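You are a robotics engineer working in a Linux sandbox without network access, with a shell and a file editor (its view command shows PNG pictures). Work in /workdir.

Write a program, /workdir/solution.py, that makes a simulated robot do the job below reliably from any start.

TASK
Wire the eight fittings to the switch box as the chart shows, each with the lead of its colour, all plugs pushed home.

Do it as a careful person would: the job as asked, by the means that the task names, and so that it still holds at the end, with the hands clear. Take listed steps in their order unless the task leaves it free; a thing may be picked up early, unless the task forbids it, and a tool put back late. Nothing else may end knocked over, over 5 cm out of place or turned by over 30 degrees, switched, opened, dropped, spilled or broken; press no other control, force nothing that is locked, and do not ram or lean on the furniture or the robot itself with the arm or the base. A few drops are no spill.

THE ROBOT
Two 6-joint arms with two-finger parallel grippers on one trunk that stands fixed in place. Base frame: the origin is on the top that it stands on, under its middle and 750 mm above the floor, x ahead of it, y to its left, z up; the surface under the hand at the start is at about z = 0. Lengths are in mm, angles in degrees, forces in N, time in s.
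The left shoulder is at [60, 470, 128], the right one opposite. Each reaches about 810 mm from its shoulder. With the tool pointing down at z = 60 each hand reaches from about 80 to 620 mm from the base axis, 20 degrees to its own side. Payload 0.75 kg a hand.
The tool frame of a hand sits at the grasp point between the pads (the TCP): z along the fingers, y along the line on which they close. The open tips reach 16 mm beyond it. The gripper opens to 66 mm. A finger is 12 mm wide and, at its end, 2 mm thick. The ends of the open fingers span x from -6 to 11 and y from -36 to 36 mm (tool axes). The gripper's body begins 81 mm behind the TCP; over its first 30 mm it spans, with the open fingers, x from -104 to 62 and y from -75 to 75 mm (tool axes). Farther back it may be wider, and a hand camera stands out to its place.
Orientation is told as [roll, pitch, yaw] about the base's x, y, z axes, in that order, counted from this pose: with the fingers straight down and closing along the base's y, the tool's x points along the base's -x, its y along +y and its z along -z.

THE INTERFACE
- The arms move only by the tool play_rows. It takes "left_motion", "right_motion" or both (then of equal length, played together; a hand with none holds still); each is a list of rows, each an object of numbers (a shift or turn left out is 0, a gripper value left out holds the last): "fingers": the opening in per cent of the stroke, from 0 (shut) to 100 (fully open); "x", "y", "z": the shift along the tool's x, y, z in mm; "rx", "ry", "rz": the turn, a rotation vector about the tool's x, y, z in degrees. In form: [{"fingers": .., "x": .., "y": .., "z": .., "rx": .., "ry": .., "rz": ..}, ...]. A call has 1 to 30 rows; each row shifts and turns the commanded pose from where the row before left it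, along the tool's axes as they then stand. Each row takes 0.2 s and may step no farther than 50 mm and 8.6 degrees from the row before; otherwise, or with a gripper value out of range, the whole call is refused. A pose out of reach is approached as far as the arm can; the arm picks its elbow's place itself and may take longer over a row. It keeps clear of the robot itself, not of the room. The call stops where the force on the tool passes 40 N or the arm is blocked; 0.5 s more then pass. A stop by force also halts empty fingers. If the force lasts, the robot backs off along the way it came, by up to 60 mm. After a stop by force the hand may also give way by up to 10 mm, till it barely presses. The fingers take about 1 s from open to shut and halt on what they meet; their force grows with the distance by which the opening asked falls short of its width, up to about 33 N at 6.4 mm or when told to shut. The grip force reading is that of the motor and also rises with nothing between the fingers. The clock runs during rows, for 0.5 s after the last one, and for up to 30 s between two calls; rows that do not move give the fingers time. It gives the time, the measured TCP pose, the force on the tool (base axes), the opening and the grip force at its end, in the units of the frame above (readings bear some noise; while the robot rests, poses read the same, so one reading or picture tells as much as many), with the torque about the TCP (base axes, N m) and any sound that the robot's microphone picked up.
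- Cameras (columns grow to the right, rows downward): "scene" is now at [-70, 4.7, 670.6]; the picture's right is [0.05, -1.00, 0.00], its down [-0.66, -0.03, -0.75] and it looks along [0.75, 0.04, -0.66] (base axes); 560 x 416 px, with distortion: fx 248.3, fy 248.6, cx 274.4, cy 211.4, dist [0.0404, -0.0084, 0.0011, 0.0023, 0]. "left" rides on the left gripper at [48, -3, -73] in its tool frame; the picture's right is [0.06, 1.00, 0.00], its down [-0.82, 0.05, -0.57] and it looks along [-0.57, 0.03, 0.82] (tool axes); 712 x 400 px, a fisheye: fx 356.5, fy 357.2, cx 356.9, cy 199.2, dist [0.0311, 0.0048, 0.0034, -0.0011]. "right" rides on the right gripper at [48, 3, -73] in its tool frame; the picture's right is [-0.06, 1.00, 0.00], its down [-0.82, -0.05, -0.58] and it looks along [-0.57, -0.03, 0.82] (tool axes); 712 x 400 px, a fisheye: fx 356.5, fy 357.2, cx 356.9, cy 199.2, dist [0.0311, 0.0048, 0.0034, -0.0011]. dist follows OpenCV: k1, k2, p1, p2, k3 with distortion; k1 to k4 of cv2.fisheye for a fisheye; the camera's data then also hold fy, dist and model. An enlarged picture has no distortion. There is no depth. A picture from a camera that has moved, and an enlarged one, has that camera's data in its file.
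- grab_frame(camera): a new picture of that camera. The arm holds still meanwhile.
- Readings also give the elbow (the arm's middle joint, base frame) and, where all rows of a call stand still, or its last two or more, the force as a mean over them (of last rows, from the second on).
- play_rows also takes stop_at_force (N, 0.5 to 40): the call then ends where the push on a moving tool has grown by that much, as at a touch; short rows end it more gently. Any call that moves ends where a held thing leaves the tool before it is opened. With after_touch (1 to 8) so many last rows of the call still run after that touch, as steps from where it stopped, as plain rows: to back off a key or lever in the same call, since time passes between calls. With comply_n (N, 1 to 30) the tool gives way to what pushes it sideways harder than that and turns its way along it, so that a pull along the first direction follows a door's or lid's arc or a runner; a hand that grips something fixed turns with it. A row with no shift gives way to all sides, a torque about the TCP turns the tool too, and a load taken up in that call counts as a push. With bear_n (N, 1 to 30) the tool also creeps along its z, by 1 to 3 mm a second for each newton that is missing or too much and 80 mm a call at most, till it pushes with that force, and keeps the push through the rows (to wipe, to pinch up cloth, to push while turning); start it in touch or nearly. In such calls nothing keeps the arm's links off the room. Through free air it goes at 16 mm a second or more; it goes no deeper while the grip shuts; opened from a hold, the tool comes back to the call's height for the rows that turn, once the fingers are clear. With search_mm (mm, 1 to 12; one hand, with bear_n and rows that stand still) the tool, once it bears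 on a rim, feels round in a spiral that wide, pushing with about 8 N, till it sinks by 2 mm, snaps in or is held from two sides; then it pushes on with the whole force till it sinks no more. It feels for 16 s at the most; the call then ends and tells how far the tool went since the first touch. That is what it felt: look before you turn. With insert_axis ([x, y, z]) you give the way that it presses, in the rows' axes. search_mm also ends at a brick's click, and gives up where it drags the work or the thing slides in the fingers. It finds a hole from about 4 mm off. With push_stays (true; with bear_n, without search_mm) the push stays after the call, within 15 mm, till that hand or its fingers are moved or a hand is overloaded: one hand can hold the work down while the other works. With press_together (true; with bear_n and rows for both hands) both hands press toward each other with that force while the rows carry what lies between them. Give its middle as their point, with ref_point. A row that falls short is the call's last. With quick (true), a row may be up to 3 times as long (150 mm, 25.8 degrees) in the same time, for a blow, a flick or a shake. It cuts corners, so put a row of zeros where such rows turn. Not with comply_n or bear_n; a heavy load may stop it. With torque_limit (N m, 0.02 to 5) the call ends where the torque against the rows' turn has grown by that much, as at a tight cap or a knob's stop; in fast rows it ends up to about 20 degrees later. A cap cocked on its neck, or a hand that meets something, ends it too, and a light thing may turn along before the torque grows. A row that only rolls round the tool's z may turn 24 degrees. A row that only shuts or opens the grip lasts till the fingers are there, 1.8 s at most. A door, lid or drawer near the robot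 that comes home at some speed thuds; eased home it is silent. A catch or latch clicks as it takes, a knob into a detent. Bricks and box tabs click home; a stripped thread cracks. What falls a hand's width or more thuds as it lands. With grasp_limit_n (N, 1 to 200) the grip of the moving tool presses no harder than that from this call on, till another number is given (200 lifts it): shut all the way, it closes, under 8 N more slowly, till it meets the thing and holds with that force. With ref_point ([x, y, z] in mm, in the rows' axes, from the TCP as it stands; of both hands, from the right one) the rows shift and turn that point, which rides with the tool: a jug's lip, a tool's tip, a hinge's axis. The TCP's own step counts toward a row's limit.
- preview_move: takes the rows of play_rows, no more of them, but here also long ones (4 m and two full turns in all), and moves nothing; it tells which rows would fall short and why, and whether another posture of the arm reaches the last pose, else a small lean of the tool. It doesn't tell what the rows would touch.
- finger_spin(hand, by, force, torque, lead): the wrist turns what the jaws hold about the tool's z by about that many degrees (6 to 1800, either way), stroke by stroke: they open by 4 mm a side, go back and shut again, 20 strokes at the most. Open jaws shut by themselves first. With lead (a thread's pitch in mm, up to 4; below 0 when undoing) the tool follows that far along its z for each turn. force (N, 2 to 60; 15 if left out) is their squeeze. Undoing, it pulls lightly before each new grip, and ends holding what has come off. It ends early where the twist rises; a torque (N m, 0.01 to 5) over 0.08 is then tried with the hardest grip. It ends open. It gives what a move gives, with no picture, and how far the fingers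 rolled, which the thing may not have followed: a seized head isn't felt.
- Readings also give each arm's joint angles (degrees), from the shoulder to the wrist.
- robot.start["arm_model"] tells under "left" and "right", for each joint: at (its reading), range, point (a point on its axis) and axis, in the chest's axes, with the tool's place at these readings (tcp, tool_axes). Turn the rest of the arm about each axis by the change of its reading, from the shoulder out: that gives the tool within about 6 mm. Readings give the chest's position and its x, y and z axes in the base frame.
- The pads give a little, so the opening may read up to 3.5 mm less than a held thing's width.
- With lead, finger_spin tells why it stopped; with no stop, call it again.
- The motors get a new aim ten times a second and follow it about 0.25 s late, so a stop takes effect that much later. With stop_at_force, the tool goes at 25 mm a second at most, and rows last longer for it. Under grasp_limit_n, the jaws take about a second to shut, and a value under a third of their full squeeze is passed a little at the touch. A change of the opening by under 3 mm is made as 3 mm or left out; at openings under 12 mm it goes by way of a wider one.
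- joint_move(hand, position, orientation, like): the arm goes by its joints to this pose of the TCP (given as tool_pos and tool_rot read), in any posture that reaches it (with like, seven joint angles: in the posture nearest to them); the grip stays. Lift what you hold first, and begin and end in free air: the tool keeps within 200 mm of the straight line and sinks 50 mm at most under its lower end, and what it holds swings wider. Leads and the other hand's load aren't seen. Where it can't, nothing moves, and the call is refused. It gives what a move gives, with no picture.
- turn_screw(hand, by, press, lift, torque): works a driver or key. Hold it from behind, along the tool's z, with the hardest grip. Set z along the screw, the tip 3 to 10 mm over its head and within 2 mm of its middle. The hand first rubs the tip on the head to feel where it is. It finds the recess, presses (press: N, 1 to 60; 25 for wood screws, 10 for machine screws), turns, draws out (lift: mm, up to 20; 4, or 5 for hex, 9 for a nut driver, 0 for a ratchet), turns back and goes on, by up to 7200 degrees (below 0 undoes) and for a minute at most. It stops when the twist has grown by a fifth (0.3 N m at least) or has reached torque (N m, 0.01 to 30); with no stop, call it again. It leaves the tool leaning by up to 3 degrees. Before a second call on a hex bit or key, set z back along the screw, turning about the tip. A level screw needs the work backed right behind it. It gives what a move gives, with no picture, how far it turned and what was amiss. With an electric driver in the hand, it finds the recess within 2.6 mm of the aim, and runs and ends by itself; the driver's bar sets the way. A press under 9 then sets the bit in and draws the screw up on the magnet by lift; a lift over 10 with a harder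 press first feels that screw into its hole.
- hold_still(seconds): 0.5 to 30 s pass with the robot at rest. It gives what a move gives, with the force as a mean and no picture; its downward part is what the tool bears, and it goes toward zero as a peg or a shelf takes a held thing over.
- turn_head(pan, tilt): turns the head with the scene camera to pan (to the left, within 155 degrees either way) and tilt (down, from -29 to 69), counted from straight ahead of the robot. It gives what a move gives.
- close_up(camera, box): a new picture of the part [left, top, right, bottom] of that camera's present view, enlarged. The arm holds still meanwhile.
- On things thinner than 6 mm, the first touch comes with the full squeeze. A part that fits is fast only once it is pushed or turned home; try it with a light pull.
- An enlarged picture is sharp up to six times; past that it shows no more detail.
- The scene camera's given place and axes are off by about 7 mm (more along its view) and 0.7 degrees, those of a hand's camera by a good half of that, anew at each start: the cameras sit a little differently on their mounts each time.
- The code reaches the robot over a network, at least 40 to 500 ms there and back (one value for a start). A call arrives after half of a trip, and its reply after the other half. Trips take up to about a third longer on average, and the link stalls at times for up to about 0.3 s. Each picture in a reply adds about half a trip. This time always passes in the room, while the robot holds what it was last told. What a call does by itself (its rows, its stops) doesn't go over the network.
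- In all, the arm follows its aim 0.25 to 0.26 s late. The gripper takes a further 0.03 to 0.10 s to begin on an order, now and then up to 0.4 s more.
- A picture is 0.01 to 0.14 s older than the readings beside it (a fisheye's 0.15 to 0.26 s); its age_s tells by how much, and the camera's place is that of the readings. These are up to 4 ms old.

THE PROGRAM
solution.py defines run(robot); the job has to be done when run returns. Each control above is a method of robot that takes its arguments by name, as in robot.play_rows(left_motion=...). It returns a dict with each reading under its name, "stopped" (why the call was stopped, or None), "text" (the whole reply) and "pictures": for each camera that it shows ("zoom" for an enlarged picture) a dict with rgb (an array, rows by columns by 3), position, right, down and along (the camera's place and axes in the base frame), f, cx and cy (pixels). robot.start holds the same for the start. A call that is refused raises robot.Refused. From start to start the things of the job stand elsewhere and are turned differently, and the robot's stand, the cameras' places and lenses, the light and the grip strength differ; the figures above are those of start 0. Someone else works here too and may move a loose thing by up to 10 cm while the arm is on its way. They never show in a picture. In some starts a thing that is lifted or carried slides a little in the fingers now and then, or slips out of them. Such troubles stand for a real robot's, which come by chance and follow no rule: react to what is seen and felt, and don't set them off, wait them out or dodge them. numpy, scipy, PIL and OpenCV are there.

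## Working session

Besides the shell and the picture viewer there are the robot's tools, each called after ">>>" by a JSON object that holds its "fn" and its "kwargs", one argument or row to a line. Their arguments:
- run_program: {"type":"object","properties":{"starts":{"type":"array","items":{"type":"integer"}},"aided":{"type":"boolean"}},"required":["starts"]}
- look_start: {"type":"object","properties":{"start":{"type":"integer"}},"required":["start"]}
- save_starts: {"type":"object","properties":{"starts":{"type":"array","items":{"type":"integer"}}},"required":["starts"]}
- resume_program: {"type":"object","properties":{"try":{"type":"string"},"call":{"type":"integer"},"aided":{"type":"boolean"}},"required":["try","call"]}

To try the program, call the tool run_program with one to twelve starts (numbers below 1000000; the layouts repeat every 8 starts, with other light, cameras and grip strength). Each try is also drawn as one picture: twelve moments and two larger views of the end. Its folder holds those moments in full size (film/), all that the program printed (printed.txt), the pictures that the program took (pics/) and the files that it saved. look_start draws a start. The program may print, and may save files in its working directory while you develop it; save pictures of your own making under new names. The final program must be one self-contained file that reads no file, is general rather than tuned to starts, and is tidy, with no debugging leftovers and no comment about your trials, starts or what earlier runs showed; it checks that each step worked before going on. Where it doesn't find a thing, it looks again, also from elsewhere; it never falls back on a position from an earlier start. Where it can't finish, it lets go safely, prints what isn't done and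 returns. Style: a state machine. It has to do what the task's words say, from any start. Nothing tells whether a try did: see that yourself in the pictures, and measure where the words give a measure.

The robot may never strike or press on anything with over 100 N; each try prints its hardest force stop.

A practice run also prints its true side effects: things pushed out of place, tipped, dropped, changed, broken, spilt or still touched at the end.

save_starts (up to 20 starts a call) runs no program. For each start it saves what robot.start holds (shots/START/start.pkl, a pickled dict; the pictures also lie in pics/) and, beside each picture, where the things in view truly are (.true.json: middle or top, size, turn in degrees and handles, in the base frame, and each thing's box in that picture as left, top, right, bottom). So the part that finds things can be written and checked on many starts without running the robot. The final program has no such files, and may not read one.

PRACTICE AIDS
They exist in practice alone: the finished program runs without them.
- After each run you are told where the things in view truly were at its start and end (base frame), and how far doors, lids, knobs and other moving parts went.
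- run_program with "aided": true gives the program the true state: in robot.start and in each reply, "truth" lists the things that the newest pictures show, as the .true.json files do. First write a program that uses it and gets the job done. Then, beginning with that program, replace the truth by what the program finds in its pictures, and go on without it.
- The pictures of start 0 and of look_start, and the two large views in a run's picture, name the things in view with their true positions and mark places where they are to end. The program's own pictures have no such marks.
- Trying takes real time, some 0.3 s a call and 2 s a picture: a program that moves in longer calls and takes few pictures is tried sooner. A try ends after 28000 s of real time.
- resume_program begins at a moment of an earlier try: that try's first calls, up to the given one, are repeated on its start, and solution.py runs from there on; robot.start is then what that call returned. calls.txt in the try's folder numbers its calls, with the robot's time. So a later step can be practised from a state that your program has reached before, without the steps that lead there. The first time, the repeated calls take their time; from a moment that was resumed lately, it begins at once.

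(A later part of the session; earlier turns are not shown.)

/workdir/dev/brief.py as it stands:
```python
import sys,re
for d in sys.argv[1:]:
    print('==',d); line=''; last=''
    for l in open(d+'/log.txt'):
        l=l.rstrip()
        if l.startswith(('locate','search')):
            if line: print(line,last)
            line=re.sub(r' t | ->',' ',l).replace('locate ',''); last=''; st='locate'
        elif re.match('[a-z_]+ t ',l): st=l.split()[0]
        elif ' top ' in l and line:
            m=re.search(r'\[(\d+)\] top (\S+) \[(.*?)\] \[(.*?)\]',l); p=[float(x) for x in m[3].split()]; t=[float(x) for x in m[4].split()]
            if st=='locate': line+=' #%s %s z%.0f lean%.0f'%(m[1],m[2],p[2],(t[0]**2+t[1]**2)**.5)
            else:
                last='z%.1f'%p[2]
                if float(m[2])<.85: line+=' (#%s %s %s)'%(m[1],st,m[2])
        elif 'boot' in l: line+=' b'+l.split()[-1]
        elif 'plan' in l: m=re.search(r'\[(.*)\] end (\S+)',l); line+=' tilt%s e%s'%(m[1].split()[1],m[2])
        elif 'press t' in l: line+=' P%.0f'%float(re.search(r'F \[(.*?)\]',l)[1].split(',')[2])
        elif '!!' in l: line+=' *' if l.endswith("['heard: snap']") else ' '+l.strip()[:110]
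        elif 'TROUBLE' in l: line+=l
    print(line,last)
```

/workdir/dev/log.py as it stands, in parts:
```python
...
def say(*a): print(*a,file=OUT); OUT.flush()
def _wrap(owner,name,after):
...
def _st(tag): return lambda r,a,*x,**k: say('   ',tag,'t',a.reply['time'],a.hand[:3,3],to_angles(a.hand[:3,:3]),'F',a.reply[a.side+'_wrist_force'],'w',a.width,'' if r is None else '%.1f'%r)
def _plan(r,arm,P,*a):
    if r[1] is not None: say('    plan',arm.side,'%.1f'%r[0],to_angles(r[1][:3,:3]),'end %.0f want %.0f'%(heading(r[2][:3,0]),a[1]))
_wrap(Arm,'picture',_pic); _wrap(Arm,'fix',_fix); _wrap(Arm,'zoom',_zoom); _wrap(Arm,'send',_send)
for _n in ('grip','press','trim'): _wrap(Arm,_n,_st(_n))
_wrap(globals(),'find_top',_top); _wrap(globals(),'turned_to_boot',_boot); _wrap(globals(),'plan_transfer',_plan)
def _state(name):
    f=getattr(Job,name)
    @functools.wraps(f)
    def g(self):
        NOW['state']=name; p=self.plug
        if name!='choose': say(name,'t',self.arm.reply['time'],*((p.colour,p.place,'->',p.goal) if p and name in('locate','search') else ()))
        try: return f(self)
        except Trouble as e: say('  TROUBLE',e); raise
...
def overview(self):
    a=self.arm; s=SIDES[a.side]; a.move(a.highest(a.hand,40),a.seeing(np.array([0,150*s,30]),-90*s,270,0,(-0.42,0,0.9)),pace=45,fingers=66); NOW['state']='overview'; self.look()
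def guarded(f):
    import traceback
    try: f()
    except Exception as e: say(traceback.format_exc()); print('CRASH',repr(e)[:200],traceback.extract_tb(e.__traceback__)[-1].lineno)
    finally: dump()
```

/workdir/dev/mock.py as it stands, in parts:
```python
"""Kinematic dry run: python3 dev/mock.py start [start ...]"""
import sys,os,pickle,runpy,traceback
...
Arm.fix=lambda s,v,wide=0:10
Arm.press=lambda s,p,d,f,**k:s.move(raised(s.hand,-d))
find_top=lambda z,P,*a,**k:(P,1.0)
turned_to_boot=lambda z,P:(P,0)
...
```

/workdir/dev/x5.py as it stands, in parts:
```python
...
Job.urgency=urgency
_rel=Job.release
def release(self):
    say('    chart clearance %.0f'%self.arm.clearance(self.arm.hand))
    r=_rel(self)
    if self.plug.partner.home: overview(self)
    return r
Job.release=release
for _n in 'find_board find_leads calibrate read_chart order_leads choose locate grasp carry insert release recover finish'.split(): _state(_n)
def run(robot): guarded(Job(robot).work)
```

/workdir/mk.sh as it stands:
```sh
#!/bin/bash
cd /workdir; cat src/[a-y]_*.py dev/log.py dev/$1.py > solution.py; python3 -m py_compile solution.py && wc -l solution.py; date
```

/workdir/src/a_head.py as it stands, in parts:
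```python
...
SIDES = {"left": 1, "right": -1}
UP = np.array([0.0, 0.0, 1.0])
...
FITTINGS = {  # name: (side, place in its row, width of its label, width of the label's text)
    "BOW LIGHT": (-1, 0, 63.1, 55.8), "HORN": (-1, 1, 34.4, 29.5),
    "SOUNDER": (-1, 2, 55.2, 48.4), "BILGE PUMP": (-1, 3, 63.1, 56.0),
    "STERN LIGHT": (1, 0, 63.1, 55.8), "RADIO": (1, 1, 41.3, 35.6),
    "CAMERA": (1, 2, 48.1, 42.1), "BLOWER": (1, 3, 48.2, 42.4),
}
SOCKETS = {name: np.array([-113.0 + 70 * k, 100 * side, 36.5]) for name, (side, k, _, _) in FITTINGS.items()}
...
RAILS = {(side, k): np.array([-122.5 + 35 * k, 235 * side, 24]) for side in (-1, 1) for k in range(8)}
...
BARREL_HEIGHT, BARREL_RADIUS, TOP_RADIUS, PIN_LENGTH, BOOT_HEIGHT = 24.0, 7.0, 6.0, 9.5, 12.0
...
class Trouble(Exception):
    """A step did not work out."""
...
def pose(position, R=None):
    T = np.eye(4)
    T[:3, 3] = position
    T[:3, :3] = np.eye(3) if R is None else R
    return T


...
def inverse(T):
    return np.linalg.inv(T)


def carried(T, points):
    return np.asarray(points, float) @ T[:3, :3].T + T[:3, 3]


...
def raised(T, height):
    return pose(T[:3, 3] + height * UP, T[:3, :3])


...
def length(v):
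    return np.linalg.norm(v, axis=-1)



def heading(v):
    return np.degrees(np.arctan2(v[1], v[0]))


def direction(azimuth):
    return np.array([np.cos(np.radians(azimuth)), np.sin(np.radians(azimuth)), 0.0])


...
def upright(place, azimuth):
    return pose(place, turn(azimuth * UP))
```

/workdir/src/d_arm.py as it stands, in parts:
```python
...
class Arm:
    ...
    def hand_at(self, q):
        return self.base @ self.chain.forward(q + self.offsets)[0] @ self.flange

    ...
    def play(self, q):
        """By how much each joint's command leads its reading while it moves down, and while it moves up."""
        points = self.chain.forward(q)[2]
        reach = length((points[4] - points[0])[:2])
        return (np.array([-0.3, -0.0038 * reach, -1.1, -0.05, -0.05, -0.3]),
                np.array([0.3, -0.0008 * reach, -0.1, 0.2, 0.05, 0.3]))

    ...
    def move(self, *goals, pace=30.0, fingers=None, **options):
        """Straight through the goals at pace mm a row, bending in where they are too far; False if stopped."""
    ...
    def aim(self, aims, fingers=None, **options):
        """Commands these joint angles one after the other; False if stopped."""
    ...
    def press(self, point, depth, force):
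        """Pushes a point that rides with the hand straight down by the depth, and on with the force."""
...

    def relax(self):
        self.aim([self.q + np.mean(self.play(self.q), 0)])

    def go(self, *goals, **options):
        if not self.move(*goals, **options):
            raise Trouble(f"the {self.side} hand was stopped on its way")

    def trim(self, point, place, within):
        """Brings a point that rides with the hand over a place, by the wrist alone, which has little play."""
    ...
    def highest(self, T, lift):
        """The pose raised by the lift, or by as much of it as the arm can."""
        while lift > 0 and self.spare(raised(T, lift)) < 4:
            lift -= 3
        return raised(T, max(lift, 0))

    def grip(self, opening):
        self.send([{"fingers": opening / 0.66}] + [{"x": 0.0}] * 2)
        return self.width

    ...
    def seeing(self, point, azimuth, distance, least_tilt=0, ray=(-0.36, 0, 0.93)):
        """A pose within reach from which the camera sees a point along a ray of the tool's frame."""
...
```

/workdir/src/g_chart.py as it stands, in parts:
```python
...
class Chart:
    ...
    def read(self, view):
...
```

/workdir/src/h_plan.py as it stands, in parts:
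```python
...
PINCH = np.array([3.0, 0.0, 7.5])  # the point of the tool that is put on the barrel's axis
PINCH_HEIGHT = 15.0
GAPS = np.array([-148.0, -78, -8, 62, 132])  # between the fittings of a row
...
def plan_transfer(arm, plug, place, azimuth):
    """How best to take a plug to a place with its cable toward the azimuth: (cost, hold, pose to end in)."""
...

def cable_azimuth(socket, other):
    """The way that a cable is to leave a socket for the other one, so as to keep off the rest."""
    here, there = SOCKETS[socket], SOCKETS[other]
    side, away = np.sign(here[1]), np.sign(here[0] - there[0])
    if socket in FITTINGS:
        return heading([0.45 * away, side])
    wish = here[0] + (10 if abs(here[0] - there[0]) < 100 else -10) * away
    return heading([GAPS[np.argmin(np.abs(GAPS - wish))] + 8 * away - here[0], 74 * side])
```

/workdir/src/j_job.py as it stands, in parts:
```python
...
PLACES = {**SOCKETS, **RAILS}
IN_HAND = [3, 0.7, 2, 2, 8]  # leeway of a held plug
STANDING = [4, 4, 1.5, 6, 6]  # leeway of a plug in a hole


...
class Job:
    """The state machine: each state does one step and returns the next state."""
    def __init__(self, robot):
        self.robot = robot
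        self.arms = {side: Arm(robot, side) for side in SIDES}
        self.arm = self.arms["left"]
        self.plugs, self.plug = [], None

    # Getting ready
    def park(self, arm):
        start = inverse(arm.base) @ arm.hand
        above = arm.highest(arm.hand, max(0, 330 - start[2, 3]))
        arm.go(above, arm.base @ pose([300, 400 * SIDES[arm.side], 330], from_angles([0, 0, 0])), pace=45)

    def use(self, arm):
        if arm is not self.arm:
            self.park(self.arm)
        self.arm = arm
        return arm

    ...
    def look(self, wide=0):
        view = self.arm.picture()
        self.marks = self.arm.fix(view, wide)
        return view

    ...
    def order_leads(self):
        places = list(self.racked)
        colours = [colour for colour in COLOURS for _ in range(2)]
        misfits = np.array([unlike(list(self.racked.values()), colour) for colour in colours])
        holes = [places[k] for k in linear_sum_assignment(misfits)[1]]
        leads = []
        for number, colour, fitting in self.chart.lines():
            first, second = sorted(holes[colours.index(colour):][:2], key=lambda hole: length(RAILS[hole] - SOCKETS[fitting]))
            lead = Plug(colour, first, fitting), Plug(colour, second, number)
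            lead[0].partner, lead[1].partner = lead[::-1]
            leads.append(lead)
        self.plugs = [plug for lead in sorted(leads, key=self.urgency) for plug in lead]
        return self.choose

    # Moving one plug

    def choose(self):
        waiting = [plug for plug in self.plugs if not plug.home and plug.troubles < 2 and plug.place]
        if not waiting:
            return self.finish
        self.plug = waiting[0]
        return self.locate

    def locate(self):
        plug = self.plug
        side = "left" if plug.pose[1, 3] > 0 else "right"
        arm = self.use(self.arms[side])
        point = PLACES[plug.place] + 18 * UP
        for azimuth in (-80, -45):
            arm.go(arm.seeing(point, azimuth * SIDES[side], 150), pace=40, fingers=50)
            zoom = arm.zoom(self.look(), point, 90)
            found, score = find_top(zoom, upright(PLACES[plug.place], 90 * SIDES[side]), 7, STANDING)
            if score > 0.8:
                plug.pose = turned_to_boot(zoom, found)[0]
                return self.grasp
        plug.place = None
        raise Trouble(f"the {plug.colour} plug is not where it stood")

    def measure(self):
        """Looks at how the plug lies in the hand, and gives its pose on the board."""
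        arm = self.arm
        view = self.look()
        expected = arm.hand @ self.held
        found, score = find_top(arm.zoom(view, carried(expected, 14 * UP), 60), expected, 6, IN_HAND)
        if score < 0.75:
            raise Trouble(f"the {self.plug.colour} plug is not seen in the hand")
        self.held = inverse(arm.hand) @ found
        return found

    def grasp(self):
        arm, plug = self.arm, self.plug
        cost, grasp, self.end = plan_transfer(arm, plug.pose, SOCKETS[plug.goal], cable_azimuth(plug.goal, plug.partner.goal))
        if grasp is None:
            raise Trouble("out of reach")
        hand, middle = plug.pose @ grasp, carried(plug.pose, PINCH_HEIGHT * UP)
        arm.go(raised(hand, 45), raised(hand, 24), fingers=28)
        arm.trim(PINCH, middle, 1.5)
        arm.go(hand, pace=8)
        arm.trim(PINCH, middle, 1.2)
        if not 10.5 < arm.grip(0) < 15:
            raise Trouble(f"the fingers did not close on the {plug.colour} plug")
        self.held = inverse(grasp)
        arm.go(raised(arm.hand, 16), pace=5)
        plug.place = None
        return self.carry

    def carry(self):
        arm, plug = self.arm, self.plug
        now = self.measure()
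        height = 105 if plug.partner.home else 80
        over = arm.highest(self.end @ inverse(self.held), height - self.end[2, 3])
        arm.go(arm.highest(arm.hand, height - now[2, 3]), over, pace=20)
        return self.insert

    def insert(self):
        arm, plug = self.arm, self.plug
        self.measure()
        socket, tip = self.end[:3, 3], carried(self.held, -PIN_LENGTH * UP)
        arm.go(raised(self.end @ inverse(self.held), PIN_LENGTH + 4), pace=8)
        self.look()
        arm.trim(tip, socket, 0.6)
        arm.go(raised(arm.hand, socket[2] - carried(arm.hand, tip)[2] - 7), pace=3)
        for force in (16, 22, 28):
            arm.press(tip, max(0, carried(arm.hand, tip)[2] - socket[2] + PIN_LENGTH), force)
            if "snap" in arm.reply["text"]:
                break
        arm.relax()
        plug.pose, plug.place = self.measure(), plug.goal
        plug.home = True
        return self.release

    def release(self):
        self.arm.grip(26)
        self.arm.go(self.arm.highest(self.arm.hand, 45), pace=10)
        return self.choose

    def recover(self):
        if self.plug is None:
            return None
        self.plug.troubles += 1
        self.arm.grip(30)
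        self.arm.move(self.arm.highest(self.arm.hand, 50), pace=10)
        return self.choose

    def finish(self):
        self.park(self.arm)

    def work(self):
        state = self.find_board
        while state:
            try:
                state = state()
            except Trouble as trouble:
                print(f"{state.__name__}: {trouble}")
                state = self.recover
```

View /workdir/tmp/m1.png

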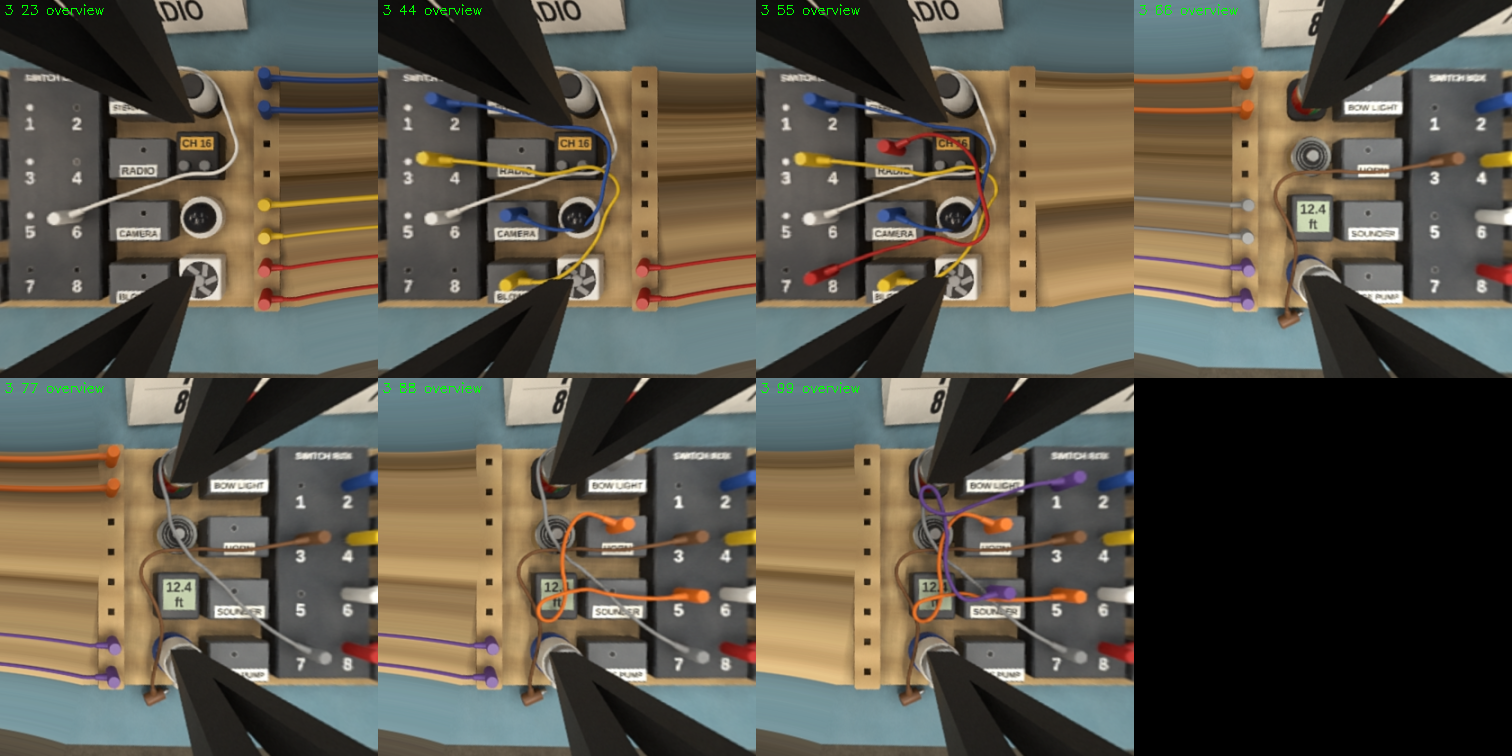

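```bash
cd /workdir; python3 - <<'EOF'
import re
p='src/d_arm.py'; s=open(p).read()
s=s.replace('''    def relax(self):
''','''    def slope(self, point):
        """How a point that rides with the hand moves for each degree that the shoulder alone bends."""
        return carried(self.hand_at(self.q + np.eye(6)[1]), point) - carried(self.hand, point)

    def sink(self, point, height):
        """Brings a point that rides with the hand to a height by the shoulder alone, so that no play can shift it."""
        step = np.eye(6)[1] * (height - carried(self.hand, point)[2]) / self.slope(point)[2]
        low, high = self.play(self.q)
        lead = np.clip(self.lead, 0.75 * low + 0.25 * high, 0.25 * low + 0.75 * high)
        lead[1] = (high if step[1] > 0 else low)[1]
        if not self.aim([self.q + lead + share * step for share in np.linspace(0, 1, 7)]):
            raise Trouble(f"the {self.side} hand was stopped on its way")

    def peck(self, point, place):
        """Lowers a point that rides with the hand lightly on a place; tells how far below that it got."""
        for _ in range(3):
            if 0.8 < carried(self.hand, point)[2] - place[2] < 4:
                break
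            self.sink(point, place[2] + 2.5)
        slope = self.slope(point)
        self.trim(point, place + slope / slope[2] * (carried(self.hand, point)[2] - place[2]), 0.35)
        self.sink(point, place[2] - 6)
        return place[2] - carried(self.hand, point)[2]

    def relax(self):
''')
open(p,'w').write(s)

p='src/h_plan.py'; s=open(p).read()
s=s[:s.index('def cable_azimuth')]+'''def cable_azimuth(socket, other):
    """The way that a cable is to leave a socket for the other one, so as to keep off the rest."""
    here, there = SOCKETS[socket], SOCKETS[other]
    side, away = np.sign(here[1]), np.sign(here[0] - there[0])
    taut = length(here - there) > 190
    if socket in FITTINGS:
        return heading([0.45 * away * (not taut), side])
    wish = here[0] + (10 if abs(here[0] - there[0]) < 100 else -10) * away
    return heading([GAPS[np.argmin(np.abs(GAPS - wish))] + (24 if taut else 8) * away - here[0], 74 * side])


def urgency(lead):
    """Leads from the middle of a rail go first, as that leaves the others room to swing; then those to near sockets."""
    return abs(sum(RAILS[plug.place][0] for plug in lead)) > 140, lead[1].goal
'''
open(p,'w').write(s)

p='src/j_job.py'; s=open(p).read()
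s=s.replace('''        self.plugs = [plug for lead in sorted(leads, key=self.urgency) for plug in lead]''','''        leads.sort(key=lambda lead: (-lead[0].place[0], urgency(lead)))
        self.plugs = [plug for lead in leads for plug in lead]''')
s=s.replace('''        self.plugs, self.plug = [], None
''','''        self.plugs, self.plug, self.held = [], None, None
''')
s=s.replace('''STANDING = [4, 4, 1.5, 6, 6]  # leeway of a plug in a hole
''','''SLIPPED = [5, 0.7, 4, 3, 20]  # of one that has slid in the fingers
STANDING = [4, 4, 1.5, 6, 6]  # of one in a hole
HOME_WITHIN = 1.0
''')
s=s[:s.index('    # Moving one plug')]+'''    # Moving one plug

    def choose(self):
        waiting = [plug for plug in self.plugs if not plug.home and plug.troubles < 4 and plug.place]
        if not waiting:
            return self.finish
        self.plug = waiting[0]
        return self.plan

    def transfer(self, arm, start, hole):
        return plan_transfer(arm, start, PLACES[hole], cable_azimuth(self.plug.goal, self.plug.partner.goal))

    def free_holes(self):
        return [hole for hole in PLACES if all(plug.place != hole for plug in self.plugs)]

    def plan(self):
        """Picks the arm, and the hole: the plug's socket, or one from which the other arm can take it there."""
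        plug, arms = self.plug, list(self.arms.values())
        plans = [(self.transfer(arm, plug.pose, plug.goal)[0] + 3 * (arm is not self.arm), arm, plug.goal) for arm in arms]
        if min(plan[0] for plan in plans) == np.inf:
            for hole in sorted(self.free_holes(), key=lambda hole: length(PLACES[hole] - SOCKETS[plug.goal]))[:6]:
                for arm, other in (arms, arms[::-1]):
                    cost, _, end = self.transfer(arm, plug.pose, hole)
                    if end is not None:
                        cost += self.transfer(other, end, plug.goal)[0] + length(PLACES[hole] - SOCKETS[plug.goal]) / 40
                        plans.append((cost, arm, hole))
        cost, arm, self.hole = min(plans, key=lambda plan: plan[0])
        if cost == np.inf:
            raise Trouble(f"the {plug.colour} plug is out of reach")
        self.use(arm)
        return self.locate

    def locate(self):
        arm, plug = self.arm, self.plug
        expected = upright(PLACES[plug.place] + (3 if plug.place in SOCKETS else 1) * UP, heading(plug.pose[:3, 0]))
        point = carried(expected, 17 * UP)
        for azimuth in (-80, -45, -110):
            arm.go(arm.seeing(point, azimuth * SIDES[arm.side], 150), pace=40, fingers=50)
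            zoom = arm.zoom(self.look(), point, 90)
            found, score = find_top(zoom, expected, 9, STANDING)
            if score > 0.8:
                plug.pose = turned_to_boot(zoom, found)[0]
                return self.grasp
        plug.place = None
        raise Trouble(f"the {plug.colour} plug is not where it stood")

    def measure(self):
        """Looks at how the plug lies in the hand, and gives its pose on the board."""
        arm = self.arm
        view = self.look()
        expected = arm.hand @ self.held
        zoom = arm.zoom(view, carried(expected, 14 * UP), 60)
        found, score = find_top(zoom, expected, 6, IN_HAND)
        if score < 0.85:
            found, score = max((found, score), find_top(zoom, expected, 13, SLIPPED), key=lambda fit: fit[1])
        if score < 0.7:
            raise Trouble(f"the {self.plug.colour} plug is not seen in the hand")
        self.held = inverse(arm.hand) @ found
        self.plug.pose = found
        return found

    def grasp(self):
        arm, plug = self.arm, self.plug
        if plug.place == plug.goal:
            _, grasp, self.end = plan_transfer(arm, plug.pose, SOCKETS[plug.goal], heading(plug.pose[:3, 0]))
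        else:
            _, grasp, self.end = self.transfer(arm, plug.pose, self.hole)
        if grasp is None:
            raise Trouble(f"the {plug.colour} plug is out of reach")
        hand, middle = plug.pose @ grasp, carried(plug.pose, PINCH_HEIGHT * UP)
        arm.go(raised(hand, 45), raised(hand, 24), fingers=28)
        arm.trim(PINCH, middle, 1.5)
        arm.go(hand, pace=8)
        arm.trim(PINCH, middle, 1.2)
        if not 10.5 < arm.grip(0) < 15:
            raise Trouble(f"the fingers did not close on the {plug.colour} plug")
        self.held, self.source = inverse(grasp), plug.place
        if plug.place == plug.goal:
            self.measure()
            return self.seat
        arm.go(raised(arm.hand, 16), pace=5)
        plug.place = None
        return self.carry

    def carry(self):
        arm, plug = self.arm, self.plug
        now = self.measure()
        height = 105 if plug.partner.home else 80
        over = arm.highest(self.end @ inverse(self.held), height - self.end[2, 3])
        arm.go(arm.highest(arm.hand, height - now[2, 3]), over, pace=20)
        self.measure()
        return self.enter

    def enter(self):
        """Feels the pin into the hole, trying round it if it lands on the rim."""
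        arm, plug = self.arm, self.plug
        for offset in [0, 0] + [1.3 * direction(azimuth) for azimuth in (0, 120, 240, 60, 180, 300)]:
            arm.go(raised(self.end @ inverse(self.held), PIN_LENGTH + 6), pace=8)
            self.measure()
            if arm.peck(carried(self.held, -PIN_LENGTH * UP), self.end[:3, 3] + offset) > 1.8:
                plug.place = self.hole
                return self.seat if self.hole == plug.goal else self.rest
        raise Trouble(f"the {plug.colour} plug does not go into {self.hole}")

    def push(self, force):
        tip = carried(self.held, -PIN_LENGTH * UP)
        self.arm.press(tip, max(0, carried(self.arm.hand, tip)[2] - self.end[2, 3] + PIN_LENGTH), force)

    def seat(self):
        arm, plug = self.arm, self.plug
        for forces in ((16, 22), (24, 28)):
            for force in forces:
                self.push(force)
                if "snap" in arm.reply["text"]:
                    break
            arm.relax()
            if self.measure()[2, 3] < self.end[2, 3] + HOME_WITHIN:
                plug.home = True
                return self.release
        raise Trouble(f"the {plug.colour} plug does not go home in {plug.goal}")

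    def rest(self):
        """Leaves the plug standing in a hole that is not its own, without pushing it home."""
        self.arm.sink(np.zeros(3), self.arm.hand[2, 3] - 4)
        self.arm.relax()
        self.measure()
        return self.release

    def release(self):
        self.arm.grip(26)
        self.held = None
        self.arm.go(self.arm.highest(self.arm.hand, 45), pace=10)
        return self.choose

    def recover(self):
        arm, plug = self.arm, self.plug
        if plug is None:
            return None
        plug.troubles += 1
        if self.held is not None and arm.width > 10 and plug.place is None and self.hole != self.source:
            self.hole, self.end = self.source, upright(PLACES[self.source], heading(self.end[:3, 0]))
            return self.carry
        arm.relax()
        arm.grip(30)
        self.held = None
        arm.move(arm.highest(arm.hand, 50), pace=10)
        return self.choose

    def finish(self):
        self.park(self.arm)
        for plug in self.plugs:
            if not plug.home:
                print(f"not done: the {plug.colour} plug is not home in {plug.goal}")

    def work(self):
        state = self.find_board
        while state:
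            try:
                state = state()
            except Trouble as trouble:
                print(f"{state.__name__}: {trouble}")
                state = self.recover
'''
open(p,'w').write(s)

p='dev/log.py'; s=open(p).read()
s=s.replace("for _n in ('grip','press','trim'): _wrap(Arm,_n,_st(_n))","""for _n in ('grip','press','trim'): _wrap(Arm,_n,_st(_n))
def _sink(r,a,p,h): say('    sink %.1f'%h,carried(a.hand,p),'F',a.reply[a.side+'_wrist_force'])
def _peck(r,a,p,pl): say('    peck %.1f'%r,carried(a.hand,p)-pl)
_wrap(Arm,'sink',_sink); _wrap(Arm,'peck',_peck)""")
s=s.replace("if r[1] is not None: say('    plan'","if r[1] is not None and NOW['state']!='plan': say('    plan'")
s=s.replace("if name!='choose': say(name,'t',self.arm.reply['time'],*((p.colour,p.place,'->',p.goal)","if name not in('choose','plan'): say(name,'t',self.arm.reply['time'],*((p.colour,p.place,'->',self.hole)")
open(p,'w').write(s)
open('dev/x6.py','w').write('''
_rel=Job.release
def release(self):
    r=_rel(self)
    if self.plug.partner.home and self.plug.home: overview(self)
    return r
Job.release=release
_rec=Job.recover
def recover(self):
    r=_rec(self)
    if self.plug and self.held is None: overview(self)
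    return r
Job.recover=recover
for _n in 'find_board find_leads calibrate read_chart order_leads choose plan locate grasp carry enter seat rest release recover finish'.split(): _state(_n)
def run(robot): guarded(Job(robot).work)
''')
p='dev/brief.py'; s=open(p).read()
s=s.replace("        elif 'press t' in l:","        elif ' peck ' in l: line+=' k'+l.split()[1]\n        elif 'press t' in l:")
open(p,'w').write(s)
p='dev/mock.py'; s=open(p).read()
s=s.replace("Arm.press=lambda s,p,d,f,**k:s.move(raised(s.hand,-d))","Arm.press=lambda s,p,d,f,**k:s.move(raised(s.hand,-d))")
open(p,'w').write(s)
EOF
./mk.sh x6; time python3 dev/mock.py 4; python3 dev/brief.py tmp;  python3 dev/mock.py 0; python3 dev/brief.py tmp
```

```text
1293 solution.py
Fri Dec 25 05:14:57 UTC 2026
start 4
  time 571.4 low {'find_board': 24}
== tmp
 * * * * * * * * * * * * * * * * * * 
51.2 YELLOW (1, 5)  BLOWER * tilt-20. e76 * * * * * * * * * k6.0 * * * * 
80.4 YELLOW (1, 4)  4 * tilt-35. e79 * * * * * * * * * k6.0 * * * * * 
114.6 WHITE (1, 2)  STERN LIGHT * tilt-10. e114 * * * * * * * * * k6.0 * * * * 
143.6 WHITE (1, 3)  6 * tilt-35. e102 * * * * * * * * * k6.0 * * * * * 
178.0 BLUE (1, 1)  CAMERA * tilt-20. e66 * * * * * * * * * k6.0 * * * * 
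207.4 BLUE (1, 0)  2 * tilt-35. e97 * * * * * * * * * k6.0 * * * * * 
241.8 RED (1, 6)  RADIO * tilt-20. e114 * * * * * * * * * k6.0 * * * * 
271.6 RED (1, 7)  8 * tilt-40. e105 * * * * * * * * * k6.0 * * * * * * 
26.0 BROWN (-1, 3)  BILGE PUMP * tilt-25. e-86 * * * * * * * * * k6.0 * * * * 
342.2 BROWN (-1, 2)  3 * tilt-15. e-79 * * * * * * * * * k6.0 * * * * * 
376.0 GREY (-1, 4)  BOW LIGHT * tilt0. e-90 * * * * * * * * * k6.0 * * * * 
405.2 GREY (-1, 5)  7 * tilt-35. e-103 * * * * * * * * * k6.0 * * * * * 
440.2 PURPLE (-1, 6)  SOUNDER * tilt-15. e-66 * * * * * * * * * k6.0 * * * * 
469.4 PURPLE (-1, 7)  1 * tilt-15. e-87 * * * * * * * * * k6.0 * * * * * 
503.8 ORANGE (-1, 1)  HORN * tilt0. e-114 * * * * * * * * * k6.0 * * * * 
532.8 ORANGE (-1, 0)  5 * tilt-25. e-82 * * * * * * * * * k6.0 * * * * * * 
start 0
  time 616.2 low {}
== tmp
 * * * * * * * * * * * * * * * * * * 
50.4 YELLOW (1, 5)  BLOWER * tilt-20. e86 * * * * * * * * * k6.0 * * * * 
79.6 YELLOW (1, 4)  4 * tilt-20. e79 * * * * * * * * * k6.0 * * * * * 
113.4 WHITE (1, 2)  STERN LIGHT * tilt0. e114 * * * * * * * * * k6.0 * * * * 
142.2 WHITE (1, 3)  6 * tilt-20. e112 * * * * * * * * * k6.0 * * * * * 
176.0 BLUE (1, 1)  CAMERA * tilt-5. e66 * * * * * * * * * k6.0 * * * * 
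205.2 BLUE (1, 0)  2 * tilt-20. e87 * * * * * * * * * k6.0 * * * * * 
239.2 RED (1, 6)  RADIO * tilt0. e114 * * * * * * * * * k6.0 * * * * 
268.8 RED (1, 7)  8 * tilt-25. e115 * * * * * * * * * k6.0 * * * * * * 
25.4 BROWN (-1, 3)  BILGE PUMP * tilt-45. e-96 * * * * * * * * * k6.0 * * * * 
340.2 BROWN (-1, 2)  3 * tilt-35. e-99 * * * * * * * * * k6.0 * * * * * 
375.4 GREY (-1, 4)  BOW LIGHT * tilt-10. e-90 * * * * * * * * * k6.0 * * * * 
404.6 GREY (-1, 5)  1 * tilt-25. e-103 * * * * * * * * * k6.0 * * * * * 
308.0 GREY 1  7 * tilt-40. e-83 * * * * * * * * * k6.0 * * * * * * 
441.2 PURPLE (-1, 6)  SOUNDER * tilt-35. e-86 * * * * * * * * * k6.0 * * * * 
512.0 PURPLE (-1, 7)  1 * tilt-35. e-87 * * * * * * * * * k6.0 * * * * * 
547.0 ORANGE (-1, 1)  HORN * tilt-20. e-114 * * * * * * * * * k6.0 * * * * 
576.2 ORANGE (-1, 0)  5 * tilt-45. e-92 * * * * * * * * * k6.0 * * * * * * 
real	0m6.537s
user	0m6.628s
sys	0m0.056s
```

>>> {"fn": "run_program", "kwargs": {
  "starts": [16,9,10,14]
}}

```text
start 16: the program ran to its end; ended at 1595 s after 1019 calls; force stops 0; side effects: none; picture: runs/022_start16/film.png
truly, at the start (base frame, mm): grey lead middle [551.0, -233.0, 21.0]; grey plug middle [567.0, -143.0, 31.0], turned -89.0 degrees; grey plug middle [532.0, -144.0, 31.0], turned -89.0 degrees; orange lead middle [412.0, -235.0, 21.0]; orange plug middle [427.0, -146.0, 31.0], turned -89.0 degrees; orange plug middle [392.0, -146.0, 31.0], turned -89.0 degrees; purple lead middle [621.0, -232.0, 21.0]; purple plug middle [637.0, -142.0, 31.0], turned -89.0 degrees; purple plug middle [602.0, -143.0, 31.0], turned -89.0 degrees; brown lead middle [481.0, -234.0, 21.0]; brown plug middle [497.0, -144.0, 31.0], turned -89.0 degrees; brown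 plug middle [462.0, -145.0, 31.0], turned -89.0 degrees; white lead middle [470.0, 428.0, 21.0]; white plug middle [489.0, 339.0, 31.0], turned 91.0 degrees; white plug middle [454.0, 338.0, 31.0], turned 91.0 degrees; red lead middle [610.0, 430.0, 21.0]
truly, at the end (base frame, mm): grey lead middle [514.0, -44.0, 48.0]; grey plug middle [602.0, 67.0, 44.0], turned -85.0 degrees; grey plug middle [399.0, -11.0, 44.0], turned -89.0 degrees; orange lead middle [472.0, -123.0, 35.0]; orange plug middle [466.0, -9.0, 47.0], turned -118.0 degrees; orange plug middle [380.0, -151.0, 31.0], turned -42.0 degrees; purple lead middle [460.0, -39.0, 46.0]; purple plug middle [422.0, 64.0, 43.0], turned -78.0 degrees; purple plug middle [539.0, -9.0, 43.0], turned -92.0 degrees; brown lead middle [497.0, -40.0, 40.0]; brown plug middle [588.0, 11.0, 42.0], turned -137.0 degrees; brown plug middle [481.0, 65.0, 44.0], turned -93.0 degrees; white lead middle [459.0, 243.0, 42.0]; white plug middle [538.0, 130.0, 43.0], turned 114.0 degrees; white plug middle [393.0, 201.0, 43.0], turned 113.0 degrees; red lead middle [528.0, 244.0, 50.0]
seat: the BROWN plug is not seen in the hand
locate: the BROWN plug is not where it stood
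enter: the ORANGE plug does not go into HORN
seat: the ORANGE plug does not go home in HORN
seat: the ORANGE plug does not go home in HORN
seat: the ORANGE plug does not go home in HORN
enter: the ORANGE plug does not go into 5
locate: the ORANGE plug is not where it stood
not done: the BROWN plug is not home in BILGE PUMP
not done: the ORANGE plug is not home in HORN
not done: the ORANGE plug is not home in 5

start 9: the program ran to its end; ended at 1534 s after 1070 calls; force stops 0; side effects: none; picture: runs/022_start9/film.png
truly, at the start (base frame, mm): grey lead middle [495.0, -306.0, 21.0]; grey plug middle [512.0, -217.0, 31.0], turned -90.0 degrees; grey plug middle [478.0, -217.0, 31.0], turned -90.0 degrees; orange lead middle [355.0, -306.0, 21.0]; orange plug middle [372.0, -217.0, 31.0], turned -90.0 degrees; orange plug middle [338.0, -217.0, 31.0], turned -90.0 degrees; purple lead middle [565.0, -306.0, 21.0]; purple plug middle [582.0, -217.0, 31.0], turned -90.0 degrees; purple plug middle [548.0, -217.0, 31.0], turned -90.0 degrees; brown lead middle [425.0, -306.0, 21.0]; brown plug middle [442.0, -217.0, 31.0], turned -90.0 degrees; brown plug middle [408.0, -217.0, 31.0], turned -90.0 degrees; white lead middle [425.0, 356.0, 21.0]; white plug middle [443.0, 267.0, 31.0], turned 90.0 degrees; white plug middle [407.0, 267.0, 31.0], turned 90.0 degrees; red lead middle [565.0, 356.0, 21.0]
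truly, at the end (base frame, mm): grey lead middle [455.0, -117.0, 45.0]; grey plug middle [549.0, -7.0, 44.0], turned -103.0 degrees; grey plug middle [347.0, -81.0, 44.0], turned -91.0 degrees; orange lead middle [474.0, -112.0, 61.0]; orange plug middle [415.0, -81.0, 43.0], turned -113.0 degrees; orange plug middle [491.0, -7.0, 44.0], turned -85.0 degrees; purple lead middle [413.0, -112.0, 47.0]; purple plug middle [370.0, -7.0, 43.0], turned -87.0 degrees; purple plug middle [488.0, -81.0, 44.0], turned -79.0 degrees; brown lead middle [480.0, -123.0, 47.0]; brown plug middle [557.0, -80.0, 44.0], turned -89.0 degrees; brown plug middle [431.0, -7.0, 44.0], turned -79.0 degrees; white lead middle [382.0, 230.0, 34.0]; white plug middle [392.0, 257.0, 34.0], turned 40.0 degrees; white plug middle [344.0, 131.0, 43.0], turned 114.0 degrees; red lead middle [479.0, 172.0, 47.0]
enter: the WHITE plug does not go into 6
locate: the WHITE plug is not where it stood
seat: the RED plug is not seen in the hand
seat: the RED plug does not go home in 8
enter: the BROWN plug does not go into BILGE PUMP
enter: the BROWN plug does not go into BILGE PUMP
not done: the WHITE plug is not home in 6

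start 10: the program ran to its end; ended at 1095 s after 772 calls; force stops 0; side effects: none; picture: runs/022_start10/film.png
truly, at the start (base frame, mm): grey lead middle [516.0, -280.0, 21.0]; grey plug middle [529.0, -190.0, 31.0], turned -87.0 degrees; grey plug middle [494.0, -192.0, 31.0], turned -87.0 degrees; orange lead middle [376.0, -286.0, 21.0]; orange plug middle [389.0, -196.0, 31.0], turned -87.0 degrees; orange plug middle [354.0, -198.0, 31.0], turned -87.0 degrees; purple lead middle [586.0, -277.0, 21.0]; purple plug middle [599.0, -187.0, 31.0], turned -87.0 degrees; purple plug middle [564.0, -188.0, 31.0], turned -87.0 degrees; brown lead middle [446.0, -283.0, 21.0]; brown plug middle [459.0, -193.0, 31.0], turned -87.0 degrees; brown plug middle [424.0, -195.0, 31.0], turned -87.0 degrees; white lead middle [415.0, 378.0, 21.0]; white plug middle [437.0, 289.0, 31.0], turned 93.0 degrees; white plug middle [402.0, 288.0, 31.0], turned 93.0 degrees; red lead middle [555.0, 385.0, 21.0]
truly, at the end (base frame, mm): grey lead middle [470.0, -93.0, 45.0]; grey plug middle [556.0, 21.0, 43.0], turned -94.0 degrees; grey plug middle [357.0, -62.0, 44.0], turned -87.0 degrees; orange lead middle [486.0, -88.0, 62.0]; orange plug middle [425.0, -59.0, 44.0], turned -110.0 degrees; orange plug middle [497.0, 18.0, 44.0], turned -85.0 degrees; purple lead middle [424.0, -90.0, 47.0]; purple plug middle [378.0, 12.0, 43.0], turned -83.0 degrees; purple plug middle [499.0, -56.0, 43.0], turned -77.0 degrees; brown lead middle [493.0, -98.0, 47.0]; brown plug middle [568.0, -52.0, 44.0], turned -81.0 degrees; brown plug middle [438.0, 15.0, 44.0], turned -77.0 degrees; white lead middle [410.0, 192.0, 45.0]; white plug middle [491.0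, 82.0, 43.0], turned 116.0 degrees; white plug middle [345.0, 149.0, 44.0], turned 115.0 degrees; red lead middle [481.0, 197.0, 50.0]
enter: the ORANGE plug does not go into 5

start 14: the program ran to its end; ended at 1105 s after 751 calls; force stops 0; side effects: none; picture: runs/022_start14/film.png
truly, at the start (base frame, mm): grey lead middle [507.0, -321.0, 21.0]; grey plug middle [523.0, -231.0, 31.0], turned -89.0 degrees; grey plug middle [488.0, -232.0, 31.0], turned -89.0 degrees; orange lead middle [367.0, -323.0, 21.0]; orange plug middle [383.0, -233.0, 31.0], turned -89.0 degrees; orange plug middle [348.0, -234.0, 31.0], turned -89.0 degrees; purple lead middle [577.0, -319.0, 21.0]; purple plug middle [593.0, -230.0, 31.0], turned -89.0 degrees; purple plug middle [558.0, -230.0, 31.0], turned -89.0 degrees; brown lead middle [437.0, -321.0, 21.0]; brown plug middle [453.0, -232.0, 31.0], turned -89.0 degrees; brown plug middle [418.0, -233.0, 31.0], turned -89.0 degrees; white lead middle [425.0, 340.0, 21.0]; white plug middle [444.0, 251.0, 31.0], turned 91.0 degrees; white plug middle [409.0, 250.0, 31.0], turned 91.0 degrees; red lead middle [566.0, 343.0, 21.0]
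truly, at the end (base frame, mm): grey lead middle [464.0, -133.0, 45.0]; grey plug middle [555.0, -21.0, 44.0], turned -105.0 degrees; grey plug middle [355.0, -98.0, 44.0], turned -87.0 degrees; orange lead middle [486.0, -127.0, 53.0]; orange plug middle [423.0, -97.0, 44.0], turned -114.0 degrees; orange plug middle [499.0, -22.0, 44.0], turned -70.0 degrees; purple lead middle [427.0, -128.0, 46.0]; purple plug middle [377.0, -24.0, 43.0], turned -84.0 degrees; purple plug middle [498.0, -96.0, 43.0], turned -67.0 degrees; brown lead middle [487.0, -138.0, 47.0]; brown plug middle [566.0, -94.0, 44.0], turned -85.0 degrees; brown plug middle [437.0, -23.0, 43.0], turned -83.0 degrees; white lead middle [414.0, 155.0, 45.0]; white plug middle [493.0, 42.0, 43.0], turned 115.0 degrees; white plug middle [349.0, 113.0, 43.0], turned 114.0 degrees; red lead middle [472.0, 156.0, 53.0]
```

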